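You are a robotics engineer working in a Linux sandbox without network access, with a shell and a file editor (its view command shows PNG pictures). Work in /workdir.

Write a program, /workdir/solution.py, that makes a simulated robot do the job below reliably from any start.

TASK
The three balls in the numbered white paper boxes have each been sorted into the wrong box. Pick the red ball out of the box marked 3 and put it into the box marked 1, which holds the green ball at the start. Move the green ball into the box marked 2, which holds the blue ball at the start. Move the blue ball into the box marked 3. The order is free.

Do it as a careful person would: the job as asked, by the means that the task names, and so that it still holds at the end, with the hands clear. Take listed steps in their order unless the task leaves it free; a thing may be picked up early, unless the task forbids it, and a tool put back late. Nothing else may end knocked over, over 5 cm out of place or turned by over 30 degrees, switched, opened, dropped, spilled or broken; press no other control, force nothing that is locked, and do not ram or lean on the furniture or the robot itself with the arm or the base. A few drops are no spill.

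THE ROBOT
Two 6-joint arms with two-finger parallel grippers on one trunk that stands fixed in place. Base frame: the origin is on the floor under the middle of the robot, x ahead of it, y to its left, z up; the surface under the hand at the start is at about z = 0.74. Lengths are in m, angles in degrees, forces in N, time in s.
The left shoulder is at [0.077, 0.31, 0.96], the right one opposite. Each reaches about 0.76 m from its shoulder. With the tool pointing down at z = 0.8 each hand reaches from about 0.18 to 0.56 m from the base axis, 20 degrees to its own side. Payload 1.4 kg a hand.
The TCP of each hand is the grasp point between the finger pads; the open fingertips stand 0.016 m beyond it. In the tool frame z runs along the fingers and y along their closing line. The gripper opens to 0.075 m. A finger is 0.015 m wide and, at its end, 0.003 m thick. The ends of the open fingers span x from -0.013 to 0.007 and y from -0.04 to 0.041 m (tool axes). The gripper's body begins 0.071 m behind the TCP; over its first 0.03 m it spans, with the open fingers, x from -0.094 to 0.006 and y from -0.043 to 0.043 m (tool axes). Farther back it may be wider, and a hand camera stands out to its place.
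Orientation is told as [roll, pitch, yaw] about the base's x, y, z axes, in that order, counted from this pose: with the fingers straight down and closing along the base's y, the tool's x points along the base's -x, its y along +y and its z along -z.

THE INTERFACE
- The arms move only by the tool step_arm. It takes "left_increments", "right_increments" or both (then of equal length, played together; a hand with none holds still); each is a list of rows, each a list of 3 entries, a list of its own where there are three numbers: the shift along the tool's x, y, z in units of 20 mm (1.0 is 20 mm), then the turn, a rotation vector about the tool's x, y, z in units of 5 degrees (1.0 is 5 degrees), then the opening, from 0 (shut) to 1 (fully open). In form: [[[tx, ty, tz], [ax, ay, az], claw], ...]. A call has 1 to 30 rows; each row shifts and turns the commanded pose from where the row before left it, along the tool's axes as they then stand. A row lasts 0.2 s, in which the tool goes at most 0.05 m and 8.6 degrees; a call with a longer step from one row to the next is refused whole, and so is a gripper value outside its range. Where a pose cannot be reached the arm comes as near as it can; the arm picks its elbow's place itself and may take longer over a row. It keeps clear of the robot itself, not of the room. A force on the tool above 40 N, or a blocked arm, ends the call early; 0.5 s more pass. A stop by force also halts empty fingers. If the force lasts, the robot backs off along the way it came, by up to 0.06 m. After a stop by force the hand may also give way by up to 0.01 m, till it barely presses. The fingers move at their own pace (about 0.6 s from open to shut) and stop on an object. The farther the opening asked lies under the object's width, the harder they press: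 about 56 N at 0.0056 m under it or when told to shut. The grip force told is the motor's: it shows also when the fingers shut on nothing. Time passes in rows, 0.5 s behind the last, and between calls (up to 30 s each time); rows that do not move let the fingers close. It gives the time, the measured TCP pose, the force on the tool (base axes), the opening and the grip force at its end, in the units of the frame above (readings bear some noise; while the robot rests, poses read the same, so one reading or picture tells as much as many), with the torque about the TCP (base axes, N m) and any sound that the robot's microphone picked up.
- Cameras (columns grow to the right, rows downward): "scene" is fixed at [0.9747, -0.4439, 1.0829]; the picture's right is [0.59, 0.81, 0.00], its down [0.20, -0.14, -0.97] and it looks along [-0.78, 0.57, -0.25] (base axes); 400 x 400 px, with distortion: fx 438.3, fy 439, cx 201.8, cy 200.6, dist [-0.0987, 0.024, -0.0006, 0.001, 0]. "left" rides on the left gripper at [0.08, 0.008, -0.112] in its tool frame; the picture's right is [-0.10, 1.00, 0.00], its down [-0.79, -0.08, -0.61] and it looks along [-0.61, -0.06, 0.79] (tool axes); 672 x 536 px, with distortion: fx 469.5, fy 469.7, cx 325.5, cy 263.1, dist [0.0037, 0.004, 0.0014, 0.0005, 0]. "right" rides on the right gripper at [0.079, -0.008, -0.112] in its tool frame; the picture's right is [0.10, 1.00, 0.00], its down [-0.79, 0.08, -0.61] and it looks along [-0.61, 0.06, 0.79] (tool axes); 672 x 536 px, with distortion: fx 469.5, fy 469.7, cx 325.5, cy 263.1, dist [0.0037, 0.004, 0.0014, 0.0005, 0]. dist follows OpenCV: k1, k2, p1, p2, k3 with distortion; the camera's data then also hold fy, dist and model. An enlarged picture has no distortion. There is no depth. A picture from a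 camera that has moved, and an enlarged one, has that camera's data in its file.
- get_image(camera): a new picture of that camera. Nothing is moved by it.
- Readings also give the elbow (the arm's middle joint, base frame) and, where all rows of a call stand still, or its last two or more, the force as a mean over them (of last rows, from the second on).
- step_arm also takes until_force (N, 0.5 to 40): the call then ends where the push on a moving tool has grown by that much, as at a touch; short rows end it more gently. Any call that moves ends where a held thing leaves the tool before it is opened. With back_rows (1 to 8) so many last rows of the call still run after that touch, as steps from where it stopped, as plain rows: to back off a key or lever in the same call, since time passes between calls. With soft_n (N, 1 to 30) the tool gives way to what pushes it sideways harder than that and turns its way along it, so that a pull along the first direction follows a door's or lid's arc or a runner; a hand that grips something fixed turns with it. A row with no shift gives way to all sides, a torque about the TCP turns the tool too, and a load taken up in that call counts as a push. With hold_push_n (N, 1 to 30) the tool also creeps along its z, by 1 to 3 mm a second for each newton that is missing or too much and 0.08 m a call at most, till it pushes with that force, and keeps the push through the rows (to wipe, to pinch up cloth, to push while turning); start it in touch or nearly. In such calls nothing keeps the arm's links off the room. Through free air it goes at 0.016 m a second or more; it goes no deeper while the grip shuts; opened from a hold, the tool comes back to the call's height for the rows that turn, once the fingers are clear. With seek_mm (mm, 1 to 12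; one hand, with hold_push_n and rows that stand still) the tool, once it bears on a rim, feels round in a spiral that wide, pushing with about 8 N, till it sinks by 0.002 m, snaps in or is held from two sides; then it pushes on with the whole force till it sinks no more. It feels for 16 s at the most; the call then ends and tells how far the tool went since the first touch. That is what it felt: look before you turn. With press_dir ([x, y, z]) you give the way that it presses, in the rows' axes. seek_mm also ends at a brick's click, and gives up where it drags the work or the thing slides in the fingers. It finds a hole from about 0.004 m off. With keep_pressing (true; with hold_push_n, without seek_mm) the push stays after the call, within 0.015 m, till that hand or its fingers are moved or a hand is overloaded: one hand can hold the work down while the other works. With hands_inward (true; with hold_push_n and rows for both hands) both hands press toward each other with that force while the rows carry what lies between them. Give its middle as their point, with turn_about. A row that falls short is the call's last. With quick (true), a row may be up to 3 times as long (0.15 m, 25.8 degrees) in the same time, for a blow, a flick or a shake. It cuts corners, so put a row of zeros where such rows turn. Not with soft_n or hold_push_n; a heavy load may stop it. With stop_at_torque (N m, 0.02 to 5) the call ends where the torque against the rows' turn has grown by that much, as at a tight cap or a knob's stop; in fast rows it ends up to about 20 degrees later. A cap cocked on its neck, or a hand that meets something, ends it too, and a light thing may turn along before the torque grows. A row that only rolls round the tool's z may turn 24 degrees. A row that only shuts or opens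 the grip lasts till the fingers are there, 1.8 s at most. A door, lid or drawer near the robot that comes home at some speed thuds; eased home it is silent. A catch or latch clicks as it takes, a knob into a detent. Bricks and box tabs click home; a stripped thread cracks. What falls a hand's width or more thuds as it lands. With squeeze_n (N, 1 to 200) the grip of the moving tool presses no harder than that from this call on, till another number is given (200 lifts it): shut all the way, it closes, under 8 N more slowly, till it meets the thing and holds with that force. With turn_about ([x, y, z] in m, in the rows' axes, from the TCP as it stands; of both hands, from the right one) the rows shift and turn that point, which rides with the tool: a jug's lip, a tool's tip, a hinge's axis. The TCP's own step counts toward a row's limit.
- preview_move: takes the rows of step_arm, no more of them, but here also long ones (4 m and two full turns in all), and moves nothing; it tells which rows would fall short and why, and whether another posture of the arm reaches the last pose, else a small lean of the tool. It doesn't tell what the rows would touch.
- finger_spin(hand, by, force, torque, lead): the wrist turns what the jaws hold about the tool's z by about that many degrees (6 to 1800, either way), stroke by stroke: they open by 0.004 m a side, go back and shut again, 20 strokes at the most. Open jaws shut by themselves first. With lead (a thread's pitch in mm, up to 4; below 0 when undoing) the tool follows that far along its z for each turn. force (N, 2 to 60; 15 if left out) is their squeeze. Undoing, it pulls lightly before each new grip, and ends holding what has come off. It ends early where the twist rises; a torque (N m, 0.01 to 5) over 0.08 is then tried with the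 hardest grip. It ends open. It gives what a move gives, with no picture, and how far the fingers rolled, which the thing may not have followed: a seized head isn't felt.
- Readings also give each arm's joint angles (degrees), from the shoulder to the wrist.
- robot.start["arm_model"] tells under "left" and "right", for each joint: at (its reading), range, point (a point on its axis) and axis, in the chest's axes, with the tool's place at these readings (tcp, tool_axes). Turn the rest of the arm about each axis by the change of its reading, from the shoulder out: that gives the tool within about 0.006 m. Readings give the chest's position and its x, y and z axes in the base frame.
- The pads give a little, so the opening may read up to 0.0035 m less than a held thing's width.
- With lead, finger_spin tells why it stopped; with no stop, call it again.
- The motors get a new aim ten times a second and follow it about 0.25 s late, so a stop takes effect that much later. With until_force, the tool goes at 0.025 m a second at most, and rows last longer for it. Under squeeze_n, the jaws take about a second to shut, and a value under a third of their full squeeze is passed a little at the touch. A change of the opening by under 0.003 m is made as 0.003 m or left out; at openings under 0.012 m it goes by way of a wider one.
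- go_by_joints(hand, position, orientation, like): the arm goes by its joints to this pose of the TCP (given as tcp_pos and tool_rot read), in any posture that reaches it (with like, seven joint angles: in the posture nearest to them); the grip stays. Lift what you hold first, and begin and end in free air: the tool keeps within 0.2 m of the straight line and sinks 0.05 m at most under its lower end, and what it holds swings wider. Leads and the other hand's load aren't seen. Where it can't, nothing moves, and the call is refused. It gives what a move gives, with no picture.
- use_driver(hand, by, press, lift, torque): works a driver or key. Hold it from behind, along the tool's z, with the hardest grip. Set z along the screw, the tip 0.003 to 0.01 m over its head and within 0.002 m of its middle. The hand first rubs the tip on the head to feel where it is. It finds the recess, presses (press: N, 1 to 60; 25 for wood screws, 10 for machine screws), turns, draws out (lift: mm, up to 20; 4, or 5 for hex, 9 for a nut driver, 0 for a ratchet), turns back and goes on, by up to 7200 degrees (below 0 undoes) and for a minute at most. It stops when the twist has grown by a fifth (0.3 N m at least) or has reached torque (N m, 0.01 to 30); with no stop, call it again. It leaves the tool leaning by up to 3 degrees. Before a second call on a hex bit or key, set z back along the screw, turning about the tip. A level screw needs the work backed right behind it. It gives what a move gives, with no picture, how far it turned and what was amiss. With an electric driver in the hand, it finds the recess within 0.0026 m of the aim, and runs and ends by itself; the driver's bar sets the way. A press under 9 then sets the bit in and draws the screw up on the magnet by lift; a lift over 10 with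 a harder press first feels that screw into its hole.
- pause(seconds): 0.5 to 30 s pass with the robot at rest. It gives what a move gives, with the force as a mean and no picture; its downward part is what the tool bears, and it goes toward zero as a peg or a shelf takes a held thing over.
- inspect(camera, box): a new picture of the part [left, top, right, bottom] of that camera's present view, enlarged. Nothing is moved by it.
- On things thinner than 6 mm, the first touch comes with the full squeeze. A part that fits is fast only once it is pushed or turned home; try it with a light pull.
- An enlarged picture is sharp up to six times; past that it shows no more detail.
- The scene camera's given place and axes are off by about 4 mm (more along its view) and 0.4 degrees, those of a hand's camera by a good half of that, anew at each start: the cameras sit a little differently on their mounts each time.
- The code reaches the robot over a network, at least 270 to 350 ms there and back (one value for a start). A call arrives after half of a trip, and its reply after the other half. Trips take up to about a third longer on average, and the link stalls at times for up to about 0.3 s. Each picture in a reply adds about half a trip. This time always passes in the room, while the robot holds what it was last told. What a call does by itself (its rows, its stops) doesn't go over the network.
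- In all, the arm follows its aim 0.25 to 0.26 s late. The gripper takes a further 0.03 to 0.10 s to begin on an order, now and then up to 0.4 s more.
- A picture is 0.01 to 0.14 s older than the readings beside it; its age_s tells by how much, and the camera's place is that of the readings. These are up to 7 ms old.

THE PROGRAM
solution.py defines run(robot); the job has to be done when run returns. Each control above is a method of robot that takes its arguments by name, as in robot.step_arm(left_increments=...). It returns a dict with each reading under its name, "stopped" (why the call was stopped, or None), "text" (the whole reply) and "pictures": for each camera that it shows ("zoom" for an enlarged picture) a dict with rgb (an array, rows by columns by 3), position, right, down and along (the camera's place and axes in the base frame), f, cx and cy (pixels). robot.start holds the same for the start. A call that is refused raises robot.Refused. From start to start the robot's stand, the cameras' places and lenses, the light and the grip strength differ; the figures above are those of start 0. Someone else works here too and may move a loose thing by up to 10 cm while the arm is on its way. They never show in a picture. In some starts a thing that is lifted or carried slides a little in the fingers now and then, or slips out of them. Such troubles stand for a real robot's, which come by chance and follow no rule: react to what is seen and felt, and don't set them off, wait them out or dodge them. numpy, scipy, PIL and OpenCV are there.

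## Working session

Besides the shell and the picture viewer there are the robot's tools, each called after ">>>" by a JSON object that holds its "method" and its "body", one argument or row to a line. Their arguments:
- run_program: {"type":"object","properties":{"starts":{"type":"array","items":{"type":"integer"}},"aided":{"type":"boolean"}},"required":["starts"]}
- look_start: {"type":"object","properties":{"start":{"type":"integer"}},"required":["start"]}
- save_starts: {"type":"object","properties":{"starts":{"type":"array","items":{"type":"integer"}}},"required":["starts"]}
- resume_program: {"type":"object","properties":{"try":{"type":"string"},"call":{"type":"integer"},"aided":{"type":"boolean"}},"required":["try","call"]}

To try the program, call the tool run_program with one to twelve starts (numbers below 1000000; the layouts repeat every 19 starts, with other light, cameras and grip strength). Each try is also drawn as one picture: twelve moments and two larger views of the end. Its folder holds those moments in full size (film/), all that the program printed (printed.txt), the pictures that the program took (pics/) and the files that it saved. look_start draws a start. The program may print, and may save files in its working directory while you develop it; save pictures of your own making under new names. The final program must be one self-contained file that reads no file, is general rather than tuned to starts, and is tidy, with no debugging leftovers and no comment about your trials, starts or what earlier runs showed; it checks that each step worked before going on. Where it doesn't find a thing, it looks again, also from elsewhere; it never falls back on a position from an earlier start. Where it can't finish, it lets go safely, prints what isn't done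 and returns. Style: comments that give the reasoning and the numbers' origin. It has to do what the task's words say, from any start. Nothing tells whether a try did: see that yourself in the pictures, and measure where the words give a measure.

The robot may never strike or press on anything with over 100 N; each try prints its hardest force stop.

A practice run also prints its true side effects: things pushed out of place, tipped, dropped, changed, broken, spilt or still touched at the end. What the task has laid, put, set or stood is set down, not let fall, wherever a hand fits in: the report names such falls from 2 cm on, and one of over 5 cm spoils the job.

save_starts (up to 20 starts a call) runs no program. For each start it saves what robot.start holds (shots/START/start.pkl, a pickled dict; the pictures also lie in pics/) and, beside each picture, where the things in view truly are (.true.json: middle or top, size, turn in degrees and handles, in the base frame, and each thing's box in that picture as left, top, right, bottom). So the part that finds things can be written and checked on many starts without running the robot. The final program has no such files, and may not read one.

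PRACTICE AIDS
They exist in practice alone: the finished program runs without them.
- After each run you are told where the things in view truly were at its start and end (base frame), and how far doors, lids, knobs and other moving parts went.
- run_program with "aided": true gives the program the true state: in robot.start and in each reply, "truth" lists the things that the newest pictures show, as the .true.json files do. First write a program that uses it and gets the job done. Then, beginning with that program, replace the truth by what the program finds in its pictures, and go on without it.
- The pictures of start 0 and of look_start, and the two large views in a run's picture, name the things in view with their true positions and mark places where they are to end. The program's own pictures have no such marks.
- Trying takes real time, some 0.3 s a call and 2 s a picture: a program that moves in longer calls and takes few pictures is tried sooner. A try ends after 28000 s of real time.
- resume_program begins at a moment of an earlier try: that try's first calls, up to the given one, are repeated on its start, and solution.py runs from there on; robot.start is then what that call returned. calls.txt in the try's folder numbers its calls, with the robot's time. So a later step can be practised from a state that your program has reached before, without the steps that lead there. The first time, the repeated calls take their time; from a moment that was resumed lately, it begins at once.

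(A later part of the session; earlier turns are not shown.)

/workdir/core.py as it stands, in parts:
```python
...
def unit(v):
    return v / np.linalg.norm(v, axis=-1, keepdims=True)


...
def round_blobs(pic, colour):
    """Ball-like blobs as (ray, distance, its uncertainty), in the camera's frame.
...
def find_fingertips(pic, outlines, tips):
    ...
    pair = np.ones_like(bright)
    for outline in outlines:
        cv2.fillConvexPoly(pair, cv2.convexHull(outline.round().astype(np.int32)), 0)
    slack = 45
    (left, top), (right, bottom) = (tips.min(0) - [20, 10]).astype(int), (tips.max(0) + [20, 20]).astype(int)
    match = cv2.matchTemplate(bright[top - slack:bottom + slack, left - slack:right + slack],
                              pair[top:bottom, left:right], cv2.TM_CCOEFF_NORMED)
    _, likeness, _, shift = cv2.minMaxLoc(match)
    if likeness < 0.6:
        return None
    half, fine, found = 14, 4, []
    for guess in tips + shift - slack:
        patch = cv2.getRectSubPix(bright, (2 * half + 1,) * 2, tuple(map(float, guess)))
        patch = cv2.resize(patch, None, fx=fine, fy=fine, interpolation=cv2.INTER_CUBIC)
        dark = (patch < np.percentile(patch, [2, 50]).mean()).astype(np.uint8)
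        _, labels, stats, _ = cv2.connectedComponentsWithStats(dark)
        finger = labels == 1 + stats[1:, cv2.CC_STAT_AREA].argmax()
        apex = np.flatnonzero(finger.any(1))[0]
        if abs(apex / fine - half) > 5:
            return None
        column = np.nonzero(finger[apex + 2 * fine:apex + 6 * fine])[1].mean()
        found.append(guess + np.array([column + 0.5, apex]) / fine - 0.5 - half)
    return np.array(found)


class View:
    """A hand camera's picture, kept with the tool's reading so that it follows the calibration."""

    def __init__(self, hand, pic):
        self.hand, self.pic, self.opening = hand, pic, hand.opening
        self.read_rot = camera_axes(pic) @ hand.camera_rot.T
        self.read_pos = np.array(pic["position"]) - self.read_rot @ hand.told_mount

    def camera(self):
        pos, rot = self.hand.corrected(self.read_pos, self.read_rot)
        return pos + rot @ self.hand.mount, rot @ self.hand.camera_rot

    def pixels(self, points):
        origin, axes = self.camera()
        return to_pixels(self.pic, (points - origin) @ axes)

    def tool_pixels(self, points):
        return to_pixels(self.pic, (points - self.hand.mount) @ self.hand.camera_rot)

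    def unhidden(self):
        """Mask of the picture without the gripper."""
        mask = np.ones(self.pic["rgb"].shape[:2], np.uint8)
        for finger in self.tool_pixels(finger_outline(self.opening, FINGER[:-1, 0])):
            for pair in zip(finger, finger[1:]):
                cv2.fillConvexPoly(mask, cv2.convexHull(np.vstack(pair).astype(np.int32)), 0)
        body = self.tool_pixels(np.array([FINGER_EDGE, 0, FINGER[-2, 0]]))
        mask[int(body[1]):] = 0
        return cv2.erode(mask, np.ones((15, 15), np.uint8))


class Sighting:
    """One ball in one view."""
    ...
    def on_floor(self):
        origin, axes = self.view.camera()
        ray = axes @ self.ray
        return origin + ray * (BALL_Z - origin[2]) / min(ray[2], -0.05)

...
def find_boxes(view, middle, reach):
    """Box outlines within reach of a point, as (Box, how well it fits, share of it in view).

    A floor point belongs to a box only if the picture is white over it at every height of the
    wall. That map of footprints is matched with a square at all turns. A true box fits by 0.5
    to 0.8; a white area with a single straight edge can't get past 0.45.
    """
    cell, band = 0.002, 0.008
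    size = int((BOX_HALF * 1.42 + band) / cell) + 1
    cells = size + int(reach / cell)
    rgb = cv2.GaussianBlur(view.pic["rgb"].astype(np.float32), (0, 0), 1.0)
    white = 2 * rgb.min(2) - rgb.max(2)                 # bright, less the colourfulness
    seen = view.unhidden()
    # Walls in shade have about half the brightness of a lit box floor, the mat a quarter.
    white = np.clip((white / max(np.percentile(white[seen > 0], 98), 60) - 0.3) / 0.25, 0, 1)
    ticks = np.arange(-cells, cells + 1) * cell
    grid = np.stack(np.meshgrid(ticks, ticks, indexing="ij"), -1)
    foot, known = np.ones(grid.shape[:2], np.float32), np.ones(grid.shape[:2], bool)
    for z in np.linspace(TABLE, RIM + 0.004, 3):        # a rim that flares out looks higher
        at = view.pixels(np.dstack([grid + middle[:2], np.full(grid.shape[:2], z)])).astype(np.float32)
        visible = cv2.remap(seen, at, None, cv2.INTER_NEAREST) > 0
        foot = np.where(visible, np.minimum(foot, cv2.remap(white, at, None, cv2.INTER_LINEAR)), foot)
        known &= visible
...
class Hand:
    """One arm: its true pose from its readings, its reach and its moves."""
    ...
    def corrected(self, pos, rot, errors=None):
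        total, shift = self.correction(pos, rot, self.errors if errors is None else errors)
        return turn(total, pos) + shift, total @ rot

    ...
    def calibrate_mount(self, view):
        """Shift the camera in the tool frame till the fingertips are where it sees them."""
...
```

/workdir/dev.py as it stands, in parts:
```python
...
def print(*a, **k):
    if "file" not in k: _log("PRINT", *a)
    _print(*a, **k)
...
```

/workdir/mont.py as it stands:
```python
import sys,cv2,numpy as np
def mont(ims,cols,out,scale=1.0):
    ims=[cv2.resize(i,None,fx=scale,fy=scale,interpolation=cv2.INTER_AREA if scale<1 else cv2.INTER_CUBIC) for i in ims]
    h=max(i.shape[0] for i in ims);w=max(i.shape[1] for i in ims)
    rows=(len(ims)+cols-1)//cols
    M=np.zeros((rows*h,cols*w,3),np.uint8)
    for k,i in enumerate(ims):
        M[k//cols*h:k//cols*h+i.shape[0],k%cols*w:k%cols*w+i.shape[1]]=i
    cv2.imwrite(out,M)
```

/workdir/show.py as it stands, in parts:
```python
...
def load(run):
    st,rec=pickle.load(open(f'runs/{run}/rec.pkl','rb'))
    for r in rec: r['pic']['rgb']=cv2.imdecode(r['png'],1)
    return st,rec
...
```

```bash
cd /workdir && sed -n 760,1100p core.py; cat dev.py; cat build.sh lg.sh sm.sh
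```

```text
                point = self.last_place[colour]
                views.append((self.look_at(point), point))
                if np.linalg.norm(self.last_place[colour] - point) < 0.05:
                    break
        self.calibrate_camera()
        found = [item for view, point in views if view for item in find_boxes(view, point, 0.12)]
        found = [box for box, fit, share in sorted(found, key=lambda item: -item[2]) if fit > 0.45 and share > 0.7]
        distinct = [box for k, box in enumerate(found)
                    if all(np.linalg.norm(box.centre - other.centre) > BOX_HALF for other in found[:k])]
        pairs = sorted(((box.depth(self.last_place[colour]), number, box)
                        for colour, number in START_BOX.items() for box in distinct), key=lambda pair: -pair[0])
        boxes = {}
        for depth, number, box in pairs:
            # A ball that someone has moved out of its box is still within 0.1 of it.
            if depth > -0.1 and number not in boxes and box not in boxes.values():
                boxes[number] = box
        if len(boxes) < len(START_BOX):
            self.balls.clear()
            raise Setback("not all boxes are in view")
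        self.boxes = boxes

    def survey(self):
        """Find all boxes and all balls afresh."""
        if not self.boxes:
            self.name_boxes()
            return
        self.balls.clear()
        here = self.hand.pose()[0]
        for number in sorted(self.boxes, key=lambda n: np.linalg.norm(self.boxes[n].spot() - here)):
            self.find_box(number)
        for colour in GOAL_BOX:
            if colour not in self.balls:
                self.find_ball(colour)

    def doubt(self, place, reason):
        """Ask for a fresh look from afar, unless one has already found the same place again."""
        if all(np.linalg.norm(place - other) > 0.01 for other in self.doubts):
            self.doubts.append(place)
            raise Setback(reason)

    def confirm_box(self, view, number):
        """Check from close by that a box has not been moved since it was measured."""
        spot = self.boxes[number].spot()
        if not any(fit > 0.4 for _, fit, _ in find_boxes(view, spot, 0.01)):
            self.doubt(spot, f"box {number} is not where it was")

    # -- planning

    def in_sight(self, hand, spot, pos, rots):
        """Whether the camera sees a ball at spot over the walls, for stacks of tool poses."""
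        lens_pos = pos + rots @ hand.mount
        sight = np.einsum("nij,ni->nj", rots, spot - lens_pos) @ hand.camera_rot
        clear = abs(sight[:, 1]) < 0.5 * sight[:, 2]        # the picture ends at 0.56
        # Where the line of sight comes down to the rims it has to be over the ball's own box.
        crossing = spot + (lens_pos - spot) * ((RIM + 0.002 - spot[2]) / (lens_pos[:, 2:] - spot[2]))
        for box in self.boxes.values():
            clear &= (box.depth(crossing) > 0) == (box.depth(spot) > 0)
        return clear

    def plan(self, hand, colour, spot, opening):
        """The best tool orientation for fingers round a ball at spot: (merit, position, axes).

        Merit is the room between the hand and all walls and other balls, of which 0.012 is
        enough, less a little for straying from the easiest posture. The hand widens upward and
        comes straight down, so its last pose is its tightest.
        """
        rots, yaw, lean = hand.orientations(spot, np.arange(-100, 101, 10), np.arange(-8, 45, 2))
        pos = spot - turn(rots, grasp_point(rots))
        ok = hand.reaches(pos, rots) & hand.reaches(pos * [1, 1, 0] + CARRY * UP, rots)
        if not ok.any():
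            return -np.inf, None, None
        pos, rots, yaw, lean = pos[ok], rots[ok], yaw[ok], lean[ok]
        fingers = finger_outline(opening, np.arange(FINGER[0, 0], -0.07, -0.005)).reshape(-1, 3)
        fingers = pos[:, None] + fingers @ np.swapaxes(rots, 1, 2)
        # The camera's housing is a cube of about 0.024 behind the lens.
        housing = pos + rots @ (hand.mount - 0.014 * hand.camera_rot[:, 2])
        room = housing[:, 2] - 0.017 - TABLE
        for box in self.boxes.values():
            side = 1 if box.depth(spot) > 0 else -1
            room = np.minimum(room, np.maximum(side * box.depth(fingers), fingers[..., 2] - RIM).min(1))
            room = np.minimum(room, np.maximum(abs(box.depth(housing)), housing[:, 2] - RIM) - 0.017)
        for other in self.balls:
            if other != colour:
                local = np.einsum("nij,ni->nj", rots, self.last_place[other] - pos)
                far, thick = (np.interp(-local[:, 2], -FINGER[:, 0], FINGER[:, k]) for k in (1, 2))
                gap_x = np.maximum(local[:, 0] - FINGER_EDGE, 0.77 * (far - local[:, 0]))
                gap_y = abs(local[:, 1]) - opening / 2 - thick
                room = np.minimum(room, np.hypot(np.maximum(gap_x, 0), np.maximum(gap_y, 0)) - BALL_R)
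        # 0.001 of room is worth 10 degrees of lean or 30 of yaw.
        merit = np.minimum(room, 0.012) - 1e-4 * abs(lean - 10) - 3.3e-5 * abs(yaw)
        if opening == PICK_OPENING:
            merit -= 0.006 * ~self.in_sight(hand, spot, pos + HOVER * UP, rots)
        best = merit.argmax()
        return merit[best], pos[best], rots[best]

    def plan_put(self, hand, colour, number):
        """As plan, for the best spot in a box: its middle, or else 0.03 clear of a ball there."""
        box = self.boxes[number]
        others = [self.last_place[c] for c in self.balls if c != colour and self.box_of(c) == number]
        plans = []
        for radius, count in ((0.0, 1), (0.012, 8), (0.026, 16), (0.034, 16)):
            for a in box.yaw + np.arange(count) * 2 * np.pi / count:
                spot = box.spot() + radius * np.array([np.cos(a), np.sin(a), 0])
                gap = min([np.linalg.norm(spot - other) for other in others] + [0.03])
                if gap > 0.02:
                    merit, pos, rot = self.plan(hand, colour, spot, RELEASE_OPENING)
                    plans.append((merit - 0.1 * radius - 0.5 * (0.03 - gap), pos, rot))
            if plans and max(p[0] for p in plans) > 0.008:
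                break
        return max(plans, key=lambda p: p[0], default=(-np.inf, None, None))

    def choose(self):
        """The next move as (hand, colour, box): into an empty box if there is one."""
        puts = {(hand, colour, number): self.plan_put(hand, colour, number)[0]
                for hand in self.hands for colour in self.unsorted() for number in self.boxes
                if number != self.box_of(colour)}
        picks = {(hand, colour): self.plan(hand, colour, self.last_place[colour], PICK_OPENING)[0]
                 for hand in self.hands for colour in self.unsorted()}
        merits = {}
        for (hand, colour, number), put in puts.items():
            merit = min(picks[hand, colour], put) - 0.008 * (hand is not self.hand)
            if number != GOAL_BOX[colour]:
                # A relay: the other arm takes it on from a box that both reach.
                other = self.hands[hand is self.hands[0]]
                merit = min(merit, puts[other, colour, number], puts[other, colour, GOAL_BOX[colour]]) - 0.04
            if any(self.box_of(c) == number for c in self.balls):
                # Sharing a box is easiest where the arm has most freedom, near the robot.
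                merit -= 0.04 * np.linalg.norm(self.boxes[number].centre)
            merits[hand, colour, number] = merit
        best = max(merits, key=merits.get)
        if not np.isfinite(merits[best]):
            raise Setback("no arm reaches both a ball and its box")
        return best

    def unsorted(self):
        return [colour for colour in GOAL_BOX if self.box_of(colour) != GOAL_BOX[colour]]

    # -- acting

    def take_over(self, hand):
        for other in self.hands:
            if other is not hand:
                other.park()
        self.hand = hand

    def pick(self, colour, number):
        hand, spot, source = self.hand, self.last_place[colour], self.box_of(colour)
        _, pos, rot = self.plan(hand, colour, spot, PICK_OPENING)
        hand.grip = PICK_OPENING
        hand.travel(pos + HOVER * UP, rot)
        view = hand.picture()
        if colour not in self.read_balls(view):
            self.doubt(spot, f"the {colour} ball is not where it was")
        if source:
            self.confirm_box(view, source)

        # Down in stages, each aimed by an enlarged view as long as the wall leaves one.
        for height in (0.028, 0.010, 0.0):
            self.read_balls(hand.picture(around=self.last_place[colour]))
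            if np.linalg.norm(self.last_place[colour] - spot) > 0.012:
                raise Setback(f"the {colour} ball has moved")
            spot = self.last_place[colour]
            pos = spot - rot @ grasp_point(rot)
            if height:
                hand.lower(pos + height * UP, rot, 0.0025)
        hand.touch_down(pos, rot)
        del self.balls[colour]
        hand.set_grip(0.0)
        if not hand.holds_ball():
            raise Setback(f"the fingers missed the {colour} ball")
        self.load = colour, number
        hand.rise()

    def put(self):
        hand, (colour, number) = self.hand, self.load
        _, pos, rot = self.plan_put(hand, colour, number)
        if pos is None:
            # Out of this arm's reach now: into the box that it reaches best, and on from there.
            self.load = colour, max(self.boxes, key=lambda n: self.plan_put(hand, colour, n)[0])
            raise Setback(f"box {number} is out of reach")
        hand.travel(pos + HOVER * UP, rot)
        view = hand.picture()
        if not hand.holds_ball():
            raise Setback(f"the {colour} ball slipped out")
        self.read_balls(view)
        self.confirm_box(view, number)
        self.last_place[colour] = pos + rot @ grasp_point(rot)
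        held = hand.held_point(view, colour)
        if held is not None:
            # A ball that has slid toward the tips meets the floor before they do.
            pos = pos + max(0.0, (rot @ (grasp_point(rot) - held))[2]) * UP
        hand.lower(pos + 0.030 * UP, rot, 0.004)
        hand.lower(pos + 0.010 * UP, rot, 0.003)
        hand.touch_down(pos, rot)
        self.let_go()

    def let_go(self):
        self.load = None
        self.hand.set_grip(RELEASE_OPENING)
        self.hand.rise()

    def advance(self):
        """Move one ball, from whatever state things are in; True if there is none left to move."""
        self.hand.rest()
        if self.load and not self.hand.holds_ball():
            self.last_place[self.load[0]] = np.append(self.hand.pose()[0][:2], BALL_Z)
            self.load = None
        if self.load:
            self.find_box(self.load[1])
        else:
            if self.hand.grip == 0:
                self.hand.set_grip(RELEASE_OPENING)
            self.survey()
            if not self.unsorted():
                return True
            hand, colour, number = self.choose()
            if hand is not self.hand:
                # Each arm has its own errors, so it has to see everything for itself.
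                self.take_over(hand)
                self.survey()
                self.calibrate_camera()
                return False
            self.pick(colour, number)
        self.put()
        self.doubts.clear()
        return False

    def work(self):
        for hand in self.hands:
            self.read_balls(View(hand, self.robot.start["pictures"][hand.side]))
        self.take_over(max(self.hands, key=lambda h: sum(map(len, h.tracks.values()))))
        for _ in range(14):
            try:
                if self.advance():
                    break
            except (Setback, self.robot.Refused) as setback:
                print(setback)
        self.hand.park()
        print("not done:", self.unsorted())


def run(robot):
    Job(robot).work()


# ================= development only
import pickle, time as _time, traceback as _tb
np.set_printoptions(precision=1, suppress=True, linewidth=200)
_LOG = open("dev.txt", "w"); _ST = {"n": 0, "t": 0, "truth": {}}; _REC = []
def _log(*a): print("[%d %.1f]" % (_ST["n"], _ST["t"]), *a, file=_LOG, flush=True)
class _Rob:
    def __init__(s, r): s.r = r; s.start = r.start; s.Refused = r.Refused
    def __getattr__(s, name):
        f = getattr(s.r, name)
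        def g(**k):
            r = f(**k); _ST["n"] += 1; _ST["t"] = r.get("time", _ST["t"]); _ST["last"] = r
            if r.get("pictures") and "truth" in r:
                _log("   truth", " ".join("%s(%d,%d,%d)" % ((t["name"][0],) + tuple(round(x * 1e3) for x in t["centre"])) + ("%+d" % round(t["yaw"] + 90) if t["name"] != "ball" else "") for t in r["truth"] if t["name"] in ("ball", "paper box"))); _ST["truth"] = r["truth"]
            if r.get("stopped") or "sound" in r.get("text", ""): _log("STOP/SOUND", r.get("stopped"), [l for l in r["text"].split("\n") if "sound" in l])
            return r
        return g
def _wrap(cls, name, after):
    f = getattr(cls, name)
    def g(self, *a, **k):
        out = f(self, *a, **k); after(self, out, *a, **k); return out
    setattr(cls, name, g)
def _rpy(R): return Rotation.from_matrix(R @ DOWN).as_euler("xyz", degrees=True)
_wrap(Hand, "move", lambda h, o, pos, rot, *a, **k: _log("move", h.side[0], pos * 1e3, _rpy(rot), "miss", (h.pose()[0] - pos) * 1e3, "F", _ST["last"][h.side + "_force"], "w %.1f" % (h.opening * 1e3)))
_wrap(Hand, "set_grip", lambda h, o, w: _log("grip", w, "w %.1f" % (h.opening * 1e3), "f", _ST["last"][h.side + "_finger_force"], "pos", h.pose()[0] * 1e3, "F", _ST["last"][h.side + "_force"]))
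_wrap(Job, "read_balls", lambda j, o, v: _log("balls", " ".join("%s%s%s~%.1f" % (c[0], v.hand.tracks[c][-1].by_size() * 1e3, v.hand.tracks[c][-1].on_floor()[:2] * 1e3, v.hand.tracks[c][-1].spread * 1e3) for c in o), "err", np.degrees(v.hand.errors[:5]), v.hand.errors[5:] * 1e3, "mount", (v.hand.mount - v.hand.told_mount) * 1e3))
_wrap(Hand, "calibrate_mount", lambda h, o, v: _log("MOUNT", h.side, h.mount_known, (h.mount - h.told_mount) * 1e3))
_wrap(Hand, "held_point", lambda h, o, *a: _log("HELD", None if o is None else o * 1e3))
_mml = cv2.minMaxLoc
def _mm(m):
    o = _mml(m); _log("likeness %.2f" % o[1]); return o
cv2.minMaxLoc = _mm
_fb = find_boxes
def find_boxes(view, middle, reach):
    o = _fb(view, middle, reach); _log("boxes", reach, middle[:2]*1e3, [(str(b[0].centre * 1e3), round(np.degrees(b[0].yaw))) + tuple(round(float(x), 2) for x in b[1:]) for b in o]); return o
_wrap(Job, "choose", lambda j, o, *a: _log("CHOOSE", o[0].side, o[1:]))
_vi = View.__init__
def _vinit(self, hand, pic):
    _vi(self, hand, pic); _REC.append(dict(n=_ST["n"], truth=_ST["truth"], side=hand.side, opening=hand.opening, errors=hand.errors.copy(), mount=hand.mount.copy(), pic={k: v for k, v in pic.items() if k != "rgb"}, png=cv2.imencode(".jpg", pic["rgb"], [1, 97])[1]))
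View.__init__ = _vinit
_print = print
def print(*a, **k):
    if "file" not in k: _log("PRINT", *a)
    _print(*a, **k)
_run = run
def run(robot):
    t0 = _time.process_time()
    try: _run(_Rob(robot))
    except Exception: _log(_tb.format_exc()); raise
    finally:
        _log("cpu", _time.process_time() - t0)
        st = dict(robot.start); pickle.dump((st, _REC), open("rec.pkl", "wb"))
#!/bin/bash
cd /workdir; cat core.py dev.py $1 > solution.py; python3 -m py_compile solution.py
#!/bin/bash
# compact log: lg.sh RUN [from] [to]
awk -v a=${2:-0} -v b=${3:-99999} '{n=substr($1,2)+0; if(n>=a && n<=b) print}' runs/$1/dev.txt | sed -E 's/ err \[.*//; s/ +/ /g; s/\[ /[/g; s/ \]/]/g; s/'"'"'//g' | awk '/truth/{k=$0; sub(/^[^]]*\]/,"",k); if(k==last) next; last=k} {print}' | cut -c1-190
#!/bin/bash
# short summary of runs
for r in "$@"; do r=$(basename $r); echo "== $r"; ./lg.sh $r | grep -E "CHOOSE|grip|STOP|PRINT|MOUNT|likeness|HELD|Error|Trace" | cut -c1-110; ./lg.sh $r | grep truth | tail -1; done
```

```bash
cd /workdir && cat an9.py; echo ------; cat an8.py; echo ------; cat show.py; ls runs; nproc; df -h /workdir | tail -1
```

```text
import sys,numpy as np,cv2
from show import load
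import core
np.set_printoptions(precision=1,suppress=True,linewidth=200)
for run in sys.argv[1:]:
    st,rec=load(run)
    class R: start=st
    out=[]
    for r in rec:
        if r['pic']['f']>600 or not 0.02<r['opening']<0.03: continue
        h=core.Hand(R,r['side']);h.opening=r['opening'];v=core.View(h,r['pic']);h.calibrate_mount(v)
        out.append(r['side'][0]+str((h.mount-h.told_mount)*1e3) if h.mount_known else '-')
    print(run,' '.join(out))
------
import sys,re,numpy as np,cv2,inspect
from show import load
import core
from multiprocessing import Pool
np.set_printoptions(precision=1,suppress=True,linewidth=200)
src=inspect.getsource(core.find_boxes)
def variant(top,half):
    ns=dict(vars(core)); exec(src.replace('(TABLE, TABLE + 0.023, TABLE + 0.046)','(TABLE, TABLE + %f, TABLE + %f)'%(top/2,top)).replace('Box((0, 0), yaw).depth(patch)','Box((0, 0), yaw).depth(patch)+%f'%(half-0.055)),ns); return ns['find_boxes']
VAR=[(0.046,0.055),(0.054,0.055),(0.060,0.055),(0.054,0.058),(0.046,0.058)]
def work(run):
    st,rec=load(run); out=[]
    class R: start=st
    H={s:core.Hand(R,s) for s in('left','right')}
    F=[variant(*v) for v in VAR]
    for k,r in enumerate(rec):
        if r['pic']['f']>600 or r['n']==0: continue
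        nx=[q for q in rec[k+1:k+3] if q['side']==r['side']] or [r]
        late=[q for q in rec if q['side']==r['side'] and q['n']>=max(r['n']+1,30)] or [r]
        h=H[r['side']];h.errors=late[0]['errors'];h.mount=late[0]['mount'];h.opening=r['opening'];v=core.View(h,r['pic'])
        z=h.corrected(v.read_pos,v.read_rot)[0]
        tb=[np.array(t['centre']) for t in r['truth'] if t['name']=='ball' and t['centre'][2]<0.76]
        bx=[np.array(t['centre']) for t in r['truth'] if t['name']=='paper box']
        if len(bx)<3: continue
        i=int(np.argmin([np.linalg.norm(b[:2]-z[:2]-(0.06*core.unit(z[:2]-h.base[:2]) if z[2]>0.88 else 0)) for b in bx]))
        c=bx[i][:2]-np.array([(0.002,0.004),(0.002,-0.005),(0.003,-0.005)][i])
        offs=[]
        for col in core.GOAL_BOX:
            for b in core.round_blobs(r['pic'],col):
                p=core.Sighting(v,*b).on_floor()
                for t in tb:
                    if np.linalg.norm(p-t)<0.018 and np.linalg.norm(t[:2]-c)<0.06: offs.append((p-t)[:2])
        if not offs: continue
        c=c+np.mean(offs,0)
        res=[]
        for f in F:
            o=f(v,c,0.02)
            res.append(list((o[0][0].centre-c)*1e3)+[np.degrees(o[0][0].yaw),o[0][1],o[0][2]] if o else [np.nan]*5)
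        out.append((i,z[2]>0.88,r['side'],res))
    return out
if __name__=='__main__':
    with Pool(4) as p: A=sum(p.map(work,sys.argv[1:]),[])
    np.set_printoptions(precision=2)
    for j,vv in enumerate(VAR):
        print(vv)
        for far in(True,False):
            for i in range(3):
                a=np.array([x[3][j] for x in A if x[0]==i and x[1]==far and x[2]=='right'])
                print('  ','far ' if far else 'near',i+1,len(a),'mean',np.nanmean(a,0),'sd',np.nanstd(a,0)[:4],'minfit %.2f'%np.nanmin(a[:,3]))
------
import pickle,sys,numpy as np,cv2
from mont import mont
def load(run):
    st,rec=pickle.load(open(f'runs/{run}/rec.pkl','rb'))
    for r in rec: r['pic']['rgb']=cv2.imdecode(r['png'],1)
    return st,rec
if __name__=='__main__':
    st,rec=load(sys.argv[1]);ns=[int(a) for a in sys.argv[4:]];ims=[]
    for r in rec:
        if r['n'] in ns or not ns:
            i=r['pic']['rgb'][:,:,::-1].copy();cv2.putText(i,str(r['n']),(5,45),0,1.6,(0,255,255),3);ims.append(i)
    mont(ims,int(sys.argv[2]),'/tmp/a.png',float(sys.argv[3]))
002_start6
003_start0
003_start1
003_start18
003_start2
003_start3
003_start5
004_start1
004_start2
005_start2
006_start2
007_start0
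007_start1
007_start2
008_start10
008_start11
008_start3
008_start4
008_start5
008_start7
008_start8
008_start9
009_start11
009_start12
009_start13
009_start14
009_start15
009_start5
2
/dev/vda        252G  2.4G   79G   3% /
```

```bash
cd /workdir && cat > an10.py <<'EOF'
import sys,numpy as np,cv2,inspect
from show import load
import core
from mont import mont
np.set_printoptions(precision=1,suppress=True,linewidth=200)
src=inspect.getsource(core.find_fingertips)
LOG=[];IM=[]
src=src.replace("    if likeness < 0.6:","    LOG.append(round(likeness,2))\n    if likeness < 0.6:")
src=src.replace("        if abs(apex / fine - half) > 5:","        LOG.append(apex/fine-half); IM.append(cv2.cvtColor(np.clip(patch,0,255).astype(np.uint8),cv2.COLOR_GRAY2BGR)); cv2.line(IM[-1],(0,int(apex)),(115,int(apex)),(0,0,255))\n        if abs(apex / fine - half) > 15:")
ns=vars(core); ns['LOG']=LOG; ns['IM']=IM; exec(src,ns)
for run in sys.argv[1:]:
    st,rec=load(run)
    class R: start=st
    out=[]
    for r in rec:
        if r['pic']['f']>600 or not 0.02<r['opening']<0.03: continue
        h=core.Hand(R,r['side']);h.opening=r['opening'];v=core.View(h,r['pic']);LOG.clear();h.calibrate_mount(v)
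        out.append(str(r['n'])+r['side'][0]+(str((h.mount-h.told_mount)*1e3) if h.mount_known else '-')+str([float(x) for x in LOG]))
    print(run,' '.join(out[:4]))
mont(IM[:60],12,'/tmp/a.png',1.0)
EOF
python3 an10.py 009_start5 009_start11 009_start12 009_start13 009_start14 009_start15
```

```text
009_start5 16r[ 2.6  1.8 -0.9][0.78, -6.25, -6.25] 19r[ 2.5  1.7 -0.8][0.81, -5.5, -5.25] 22r[ 2.6  1.7 -1. ][0.82, -3.5, -3.25] 26r[ 2.7  1.8 -1.3][0.89, -4.5, -4.5]
009_start11 15r[3.1 3.5 5.9][0.85, -2.25, -1.5] 19r[3.3 3.5 5.6][0.87, -1.25, -0.5] 46r[-0.   3.6 11. ][0.73, -2.25, -1.25] 51r[3.2 3.5 5.7][0.68, -2.25, -1.5]
009_start12 15r[ 1.1 -2.1  2.3][0.78, -4.0, -3.75] 20r[ 1.4 -2.1  2. ][0.88, -1.75, -1.75] 46r[-0.9 -2.4  5.7][0.74, -2.75, -3.0] 51r[ 1.4 -2.1  2. ][0.74, -4.75, -4.75]
009_start13 16r[ 3.7  0.3 -0.6][0.78, -7.25, -7.25] 19r[ 3.6  0.3 -0.5][0.79, -2.25, -2.5] 23r[ 3.9  0.3 -1. ][0.81, -4.25, -4.5] 53r[ 3.4  0.3 -0.1][0.69, -5.25, -5.5]
009_start14 15r[-0.  -1.5  3.6][0.77, -2.5, -2.0] 19r[ 0.  -1.5  3.5][0.87, -1.5, -1.0] 46r[-1.  -1.7  5.2][0.75, -2.5, -2.25] 51r[-1.5 -1.7  6. ][0.73, -2.5, -2.25]
009_start15 15r[-2.3 -3.1  0.5][0.76, -2.25, -2.25] 19r[-2.2 -3.1  0.2][0.9, -2.25, -2.5] 45r[-4.3 -3.4  4. ][0.74, -3.25, -3.25] 50r[-2.7 -3.2  1.3][0.7, -3.25, -3.0]
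```

View /tmp/a.png

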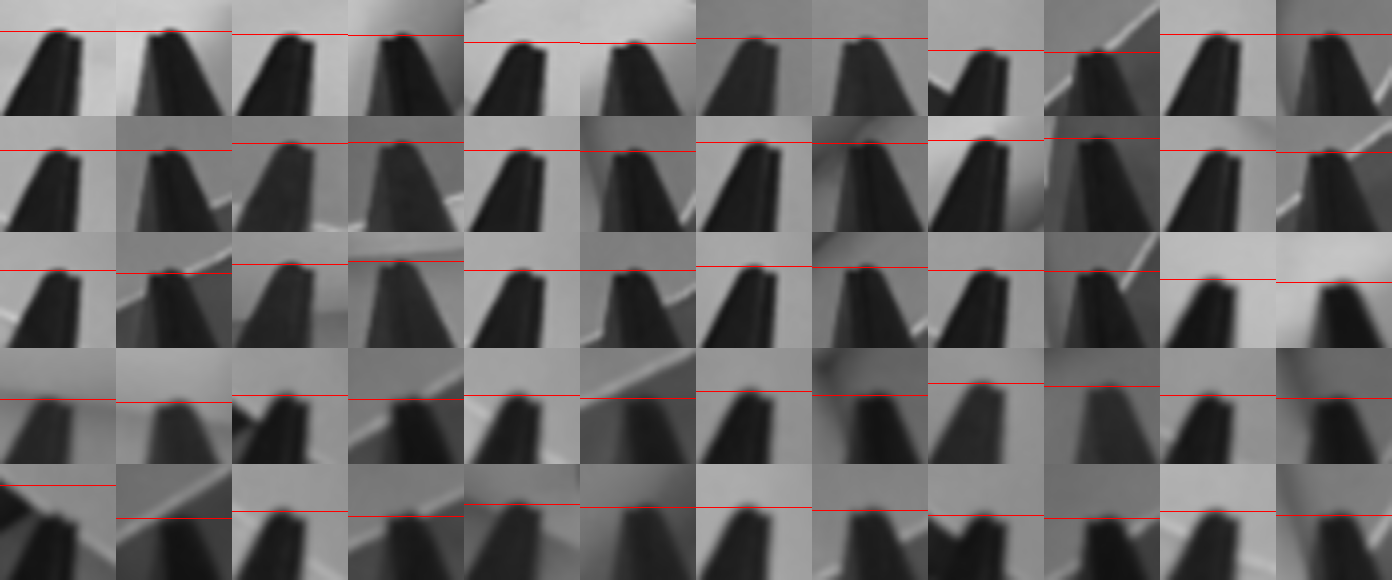

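```bash
cd /workdir && python3 - <<'EOF'
s=open('core.py').read()
old=s[s.index("    half, fine, found = 14, 4, []"):s.index("class View:")]
new='''    half, fine, offsets = 14, 4, []
    guesses = tips + shift - slack
    for guess in guesses:
        patch = cv2.getRectSubPix(bright, (2 * half + 1,) * 2, tuple(map(float, guess)))
        patch = cv2.resize(patch, None, fx=fine, fy=fine, interpolation=cv2.INTER_CUBIC)
        dark = (patch < np.percentile(patch, [2, 50]).mean()).astype(np.uint8)
        _, labels, stats, _ = cv2.connectedComponentsWithStats(dark)
        finger = labels == 1 + stats[1:, cv2.CC_STAT_AREA].argmax()
        apex = np.flatnonzero(finger.any(1))[0]
        if abs(apex / fine - half) > 10:                # merged with something dark behind it
            return None
        column = np.nonzero(finger[apex + 2 * fine:apex + 6 * fine])[1].mean()
        offsets.append(np.array([column + 0.5, apex]) / fine - 0.5 - half)
    # The fingers are equally long, so both apexes have to be off by the same.
    return guesses + offsets if abs(offsets[0][1] - offsets[1][1]) < 2 else None


'''
s=s.replace(old,new)
open('core.py','w').write(s)
EOF
python3 an9.py 009_start5 009_start11 009_start12 009_start13 009_start14 009_start15
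cat > an11.py <<'EOF'
import sys,re,numpy as np,cv2,inspect,pickle,os
from show import load
import core
from multiprocessing import Pool
def collect(run):
    st,rec=load(run); out=[]
    class R: start=st
    for k,r in enumerate(rec):
        if r['pic']['f']>600 or r['n']==0: continue
        late=[q for q in rec if q['side']==r['side'] and q['n']>=max(r['n']+1,30)] or [r]
        h=core.Hand(R,r['side']);h.robot=None;h.errors=late[0]['errors'];h.mount=late[0]['mount'];h.opening=r['opening'];v=core.View(h,r['pic'])
        z=h.corrected(v.read_pos,v.read_rot)[0]
        tb=[np.array(t['centre']) for t in r['truth'] if t['name']=='ball' and t['centre'][2]<0.76]
        bx=[np.array(t['centre']) for t in r['truth'] if t['name']=='paper box']
        if len(bx)<3: continue
        i=int(np.argmin([np.linalg.norm(b[:2]-z[:2]-(0.06*core.unit(z[:2]-h.base[:2]) if z[2]>0.88 else 0)) for b in bx]))
        c=bx[i][:2]-np.array([(0.002,0.004),(0.002,-0.005),(0.003,-0.005)][i])
        offs=[];alloffs=[]
        for col in core.GOAL_BOX:
            for b in core.round_blobs(r['pic'],col):
                p=core.Sighting(v,*b).on_floor()
                for t in tb:
                    if np.linalg.norm(p-t)<0.025:
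                        alloffs.append((p-t)[:2])
                        if np.linalg.norm(t[:2]-c)<0.06: offs.append((p-t)[:2])
        if not offs: offs=alloffs
        if offs: last=np.mean(offs,0)
        elif not out: continue
        out.append(dict(run=run,n=r['n'],i=i,far=z[2]>0.88,view=v,c=c+last,own=bool(offs),all=[b[:2]+last for b in bx]))
    return out
if __name__=='__main__':
    with Pool(2) as p: A=sum(p.map(collect,sys.argv[1:]),[])
    print(len(A)); pickle.dump(A,open('/tmp/boxviews.pkl','wb'))
EOF
python3 an11.py $(ls runs | grep -E "^00[789]")
```

```text
009_start5 r[ 2.6  1.8 -0.9] r[ 2.5  1.7 -0.8] r[ 2.6  1.7 -1. ] r[ 2.7  1.8 -1.3] r[ 2.2  1.8 -0.3] r[ 2.4  1.8 -0.7] r[ 2.4  1.8 -0.8] r[ 2.7  1.8 -1.2] r[ 2.5  1.8 -0.9] r[ 2.6  1.8 -1.1] r[ 2.5  1.8 -0.8] r[ 2.3  1.7 -0.5] r[ 2.3  1.7 -0.3] r[ 2.9  1.8 -1.5] r[ 2.5  1.8 -0.9] r[ 2.4  1.8 -0.8] r[ 2.4  1.8 -0.8]
009_start11 r[3.1 3.5 5.9] r[3.3 3.5 5.6] r[-0.   3.6 11. ] r[3.2 3.5 5.7] r[3.4 3.5 5.4] r[3.4 3.5 5.4] r[3.6 3.6 5.1] - r[2.9 3.4 6.4] r[3.  3.6 6.2] r[3.8 3.5 4.8] r[0.8 4.  9.7] r[3.8 3.5 4.8]
009_start12 r[ 1.1 -2.1  2.3] r[ 1.4 -2.1  2. ] r[-0.9 -2.4  5.7] r[ 1.4 -2.1  2. ] r[ 1.4 -2.1  1.9] r[ 1.2 -2.   2.1] r[ 1.5 -2.1  1.7] r[ 1.5 -2.1  1.7] r[ 1.5 -2.1  1.7] r[ 1.2 -2.1  2.4] r[ 1.4 -2.1  1.9] r[-1.4 -2.4  6.4] r[ 1.4 -2.1  1.9]
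009_start13 r[ 3.7  0.3 -0.6] r[ 3.6  0.3 -0.5] r[ 3.9  0.3 -1. ] r[ 3.4  0.3 -0.1] r[ 3.9  0.3 -0.7] r[ 3.5  0.3 -0.2] r[ 3.9  0.3 -0.9] r[ 3.9  0.3 -0.9] r[ 3.7  0.3 -0.7] r[ 3.6  0.3 -0.5] r[ 3.9  0.3 -0.9] r[ 3.8  0.3 -0.5] - r[ 3.9  0.3 -1. ]
009_start14 r[-0.  -1.5  3.6] r[ 0.  -1.5  3.5] r[-1.  -1.7  5.2] r[-1.5 -1.7  6. ] r[ 0.4 -1.5  2.9] r[ 0.1 -1.5  3.3] r[ 0.  -1.4  3.5] r[-0.  -1.4  3.5] r[-0.1 -1.5  3.6] r[-2.  -1.8  6.9] r[-0.4 -1.5  4.3] r[-0.1 -1.4  3.5] r[ 0.1 -1.4  3.4]
009_start15 r[-2.3 -3.1  0.5] r[-2.2 -3.1  0.2] r[-4.3 -3.4  4. ] r[-2.7 -3.2  1.3] r[-2.4 -3.1  0.7] r[-2.7 -3.1  1.1] r[-2.4 -3.2  0.8] r[-2.3 -3.1  0.6] r[-2.4 -3.2  0.8] r[-2.4 -3.1  1.2] r[-2.5 -3.1  0.8] r[-2.5 -3.1  0.8] r[-2.7 -3.1  1.2]
342
```

```bash
cd /workdir && cat > an12.py <<'EOF'
import sys,re,numpy as np,cv2,inspect,pickle,os
import core
from multiprocessing import Pool
np.set_printoptions(precision=2,suppress=True,linewidth=200)
src=inspect.getsource(core.find_boxes)
A=pickle.load(open('/tmp/boxviews.pkl','rb'))
def variant(reps):
    s=src
    for a,b in reps:
        assert a in s,a
        s=s.replace(a,b)
    ns=dict(vars(core)); exec(s,ns); return ns['find_boxes']
TH='- 0.3) / 0.25'
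VAR={'base':[],
 'th.25/.15':[(TH,'- 0.25) / 0.15')],
 'th.3/.1':[(TH,'- 0.3) / 0.1')],
 'band12':[('0.002, 0.008','0.002, 0.012')],
 'band12 th.25/.15':[('0.002, 0.008','0.002, 0.012'),(TH,'- 0.25) / 0.15')],
 'band12 th.3/.1':[('0.002, 0.008','0.002, 0.012'),(TH,'- 0.3) / 0.1')],
}
def work(name):
    f=variant(VAR[name]); rows=[];false=[]
    for a in A:
        o=f(a['view'],a['c'],0.12)
        t=[b for b in o if np.linalg.norm(b[0].centre-a['c'])<0.015]
        rows.append(list((t[0][0].centre-a['c'])*1e3)+[t[0][1],t[0][2]] if t else [np.nan,np.nan,0,0])
        false+= [(b[1],b[2],a['run'],a['n']) for b in o if min(np.linalg.norm(b[0].centre-c) for c in a['all'])>0.02 and b[2]>0.5]
    rows=np.array(rows); txt=name+'\n'
    for far in(True,False):
        m=np.array([a['far']==far for a in A]); r=rows[m]
        txt+='  %s n=%d miss=%d mean %s sd %s fit pct0/1/5/50 %s share min %.2f\n'%('far ' if far else 'near',m.sum(),np.isnan(r[:,0]).sum(),np.nanmean(r[:,:2],0),np.nanstd(r[:,:2],0),np.percentile(r[:,2],[0,1,5,50]),r[:,3].min())
    txt+='  worst '+str([(A[k]['run'],A[k]['n'],round(rows[k,2],2)) for k in np.argsort(rows[:,2])[:5]])+'\n'
    txt+='  false '+str([(round(float(x[0]),2),round(float(x[1]),2),x[2],x[3]) for x in sorted(false)[::-1][:4]])
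    return txt
if __name__=='__main__':
    with Pool(2) as p:
        for t in p.imap(work,sys.argv[1:] or list(VAR)): print(t.replace('np.float64',''),flush=True)
EOF
time OMP_NUM_THREADS=1 python3 an12.py
```

```text
base
  far  n=223 miss=1 mean [2.48 1.73] sd [2.11 3.43] fit pct0/1/5/50 [0.   0.45 0.48 0.64] share min 0.00
  near n=119 miss=14 mean [0.02 0.  ] sd [3.86 5.39] fit pct0/1/5/50 [0.   0.   0.   0.59] share min 0.00
  worst [('009_start5', 145, (0.0)), ('007_start0', 35, (0.0)), ('009_start14', 36, (0.0)), ('007_start2', 37, (0.0)), ('009_start15', 19, (0.0))]
  false [(0.83, 0.5, '009_start5', 145), (0.62, 1.0, '008_start8', 63), (0.49, 0.62, '009_start15', 19), (0.44, 0.58, '008_start4', 39)]
th.25/.15
  far  n=223 miss=1 mean [1.78 1.35] sd [1.68 2.63] fit pct0/1/5/50 [0.   0.56 0.61 0.76] share min 0.00
  near n=119 miss=22 mean [-0.14 -0.72] sd [3.53 4.46] fit pct0/1/5/50 [0.   0.   0.   0.67] share min 0.00
  worst [('008_start11', 38, (0.0)), ('009_start14', 36, (0.0)), ('007_start1', 35, (0.0)), ('009_start15', 19, (0.0)), ('008_start4', 39, (0.0))]
  false [(0.65, 1.0, '008_start8', 63), (0.57, 0.62, '009_start15', 19), (0.49, 0.66, '008_start8', 63), (0.46, 0.57, '008_start4', 39)]
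th.3/.1
  far  n=223 miss=1 mean [1.84 1.2 ] sd [1.71 3.02] fit pct0/1/5/50 [0.   0.58 0.61 0.76] share min 0.00
  near n=119 miss=19 mean [-0.06 -0.48] sd [3.4  4.59] fit pct0/1/5/50 [0.   0.   0.   0.69] share min 0.00
  worst [('008_start11', 38, (0.0)), ('007_start0', 35, (0.0)), ('009_start14', 36, (0.0)), ('009_start15', 19, (0.0)), ('007_start2', 37, (0.0))]
  false [(0.86, 0.5, '009_start5', 145), (0.67, 1.0, '008_start8', 63), (0.57, 0.62, '009_start15', 19), (0.5, 0.66, '008_start8', 63)]
band12
  far  n=223 miss=1 mean [2.36 1.29] sd [1.92 3.47] fit pct0/1/5/50 [0.   0.53 0.56 0.71] share min 0.00
  near n=119 miss=13 mean [ 0.38 -0.4 ] sd [4.05 4.82] fit pct0/1/5/50 [0.   0.   0.   0.65] share min 0.00
  worst [('007_start0', 35, (0.0)), ('009_start5', 53, (0.0)), ('009_start14', 36, (0.0)), ('009_start12', 36, (0.0)), ('008_start5', 69, (0.0))]
  false [(0.89, 0.51, '009_start5', 145), (0.69, 1.0, '008_start8', 63), (0.47, 0.59, '008_start4', 39), (0.45, 0.67, '008_start8', 63)]
band12 th.25/.15
  far  n=223 miss=1 mean [1.61 1.21] sd [1.72 2.77] fit pct0/1/5/50 [0.   0.59 0.66 0.81] share min 0.00
  near n=119 miss=19 mean [ 0.48 -0.4 ] sd [3.65 4.57] fit pct0/1/5/50 [0.   0.   0.   0.77] share min 0.00
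  worst [('009_start5', 145, (0.0)), ('007_start0', 35, (0.0)), ('008_start11', 38, (0.0)), ('009_start14', 36, (0.0)), ('008_start3', 38, (0.0))]
  false [(0.91, 0.5, '009_start5', 145), (0.71, 1.0, '008_start8', 63), (0.54, 0.66, '008_start8', 63), (0.5, 0.59, '008_start4', 39)]
band12 th.3/.1
  far  n=223 miss=1 mean [1.68 1.13] sd [1.75 2.95] fit pct0/1/5/50 [0.   0.62 0.67 0.81] share min 0.00
  near n=119 miss=19 mean [ 0.38 -0.36] sd [3.71 4.49] fit pct0/1/5/50 [0.   0.   0.   0.76] share min 0.00
  worst [('007_start0', 35, (0.0)), ('009_start14', 36, (0.0)), ('007_start2', 37, (0.0)), ('007_start1', 35, (0.0)), ('008_start3', 38, (0.0))]
  false [(0.92, 0.51, '009_start5', 145), (0.73, 1.0, '008_start8', 63), (0.54, 0.67, '008_start8', 63), (0.52, 0.59, '008_start4', 39)]
real	2m37.562s
user	4m59.700s
sys	0m8.450s
```

```bash
cd /workdir && ./lg.sh 008_start8 55 70; python3 show.py 008_start8 3 0.7 57 60 63 66 69
```

```text
[55 85.0] truth b(520,60,749) p(522,-116,763)+0 b(520,-120,749) p(383,-36,764)+0 b(548,58,749) p(523,55,764)+0
[55 85.0] balls g[516.4 -135.3 749.3][516.3 -135.2]~6.5
[55 85.0] boxes 0.12 [520.9 -130.3] [([520.9 -136.3], 0, 0.73, 0.84)]
[56 88.5] move l [339.5 -2. 930.8] [0. -5. -47.6] miss [2.3 -0.5 -3.5] F [3.2, -3.6, 0.7] w 21.9
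[58 90.2] balls b[543. 45.8 747.1][540.9 46.]~17.9 r[513.4 48.2 749.][513. 48.2]~17.4
[58 90.2] boxes 0.12 [374.8 -44.3] [([378.8 -44.3], 0, 0.83, 0.85)]
[58 90.2] CHOOSE right (green, 2)
[59 94.0] move l [300.8 41.6 960.] [-0. -4.4 -47.6] miss [-1.1 -0.9 1.5] F [2.9, -1.3, 0.2] w 21.9
[60 97.5] move l [280.1 329.9 980.] [0. 0. 0.] miss [-2.3 0.5 0.3] F [-2.8, -1.9, -2.9] w 21.9
[61 100.6] move r [337.3 -80.7 931.3] [-0. -5. 38.7] miss [-2.3 -2.9 2.4] F [-6.8, -4.9, -1.4] w 75.0
[63 102.2] balls g[397.8 -225.3 748.][397.3 -224.8]~16.4 b[492.9 -80.3 699.5][465.8 -85.]~32.2 r[468.2 -65.9 710.9][449.1 -71.2]~16.0
[64 102.2] balls b[507.6 -13.3 741.][501.7 -16.4]~8.7 r[484.3 -0.5 749.6][484.3 -0.5]~7.1
[64 102.2] boxes 0.12 [378.8 -44.3] [([352.8 -30.3], -33, 0.53, 1.0), ([488.8 1.7], -33, 0.52, 0.78), ([408.8 -160.3], -15, 0.48, 0.69)]
[65 105.8] move r [313.9 -69.5 931.3] [0. -5. 42.7] miss [-0.3 4.5 4.2] F [2.2, 1.4, 1.4] w 75.0
[67 107.3] balls r[519.1 55. 748.6][518.3 54.4]~13.5
[67 107.3] boxes 0.12 [378.8 -44.3] [([380.8 -34.3], -3, 0.64, 0.79)]
[68 110.3] move r [339.6 -72.2 932.4] [-0. -5. 39.6] miss [-1.4 0.6 -1.3] F [-4.8, -3.7, -1.4] w 75.0
[70 112.0] balls g[512.2 -127.5 747.2][510.4 -127.5]~20.7 b[546.2 49.1 748.1][544.9 48.2]~37.6 r[514.9 49.8 752.4][517.3 51.7]~15.2
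[70 112.0] boxes 0.12 [378.8 -44.3] [([380.8 -32.3], -3, 0.64, 1.0)]
```

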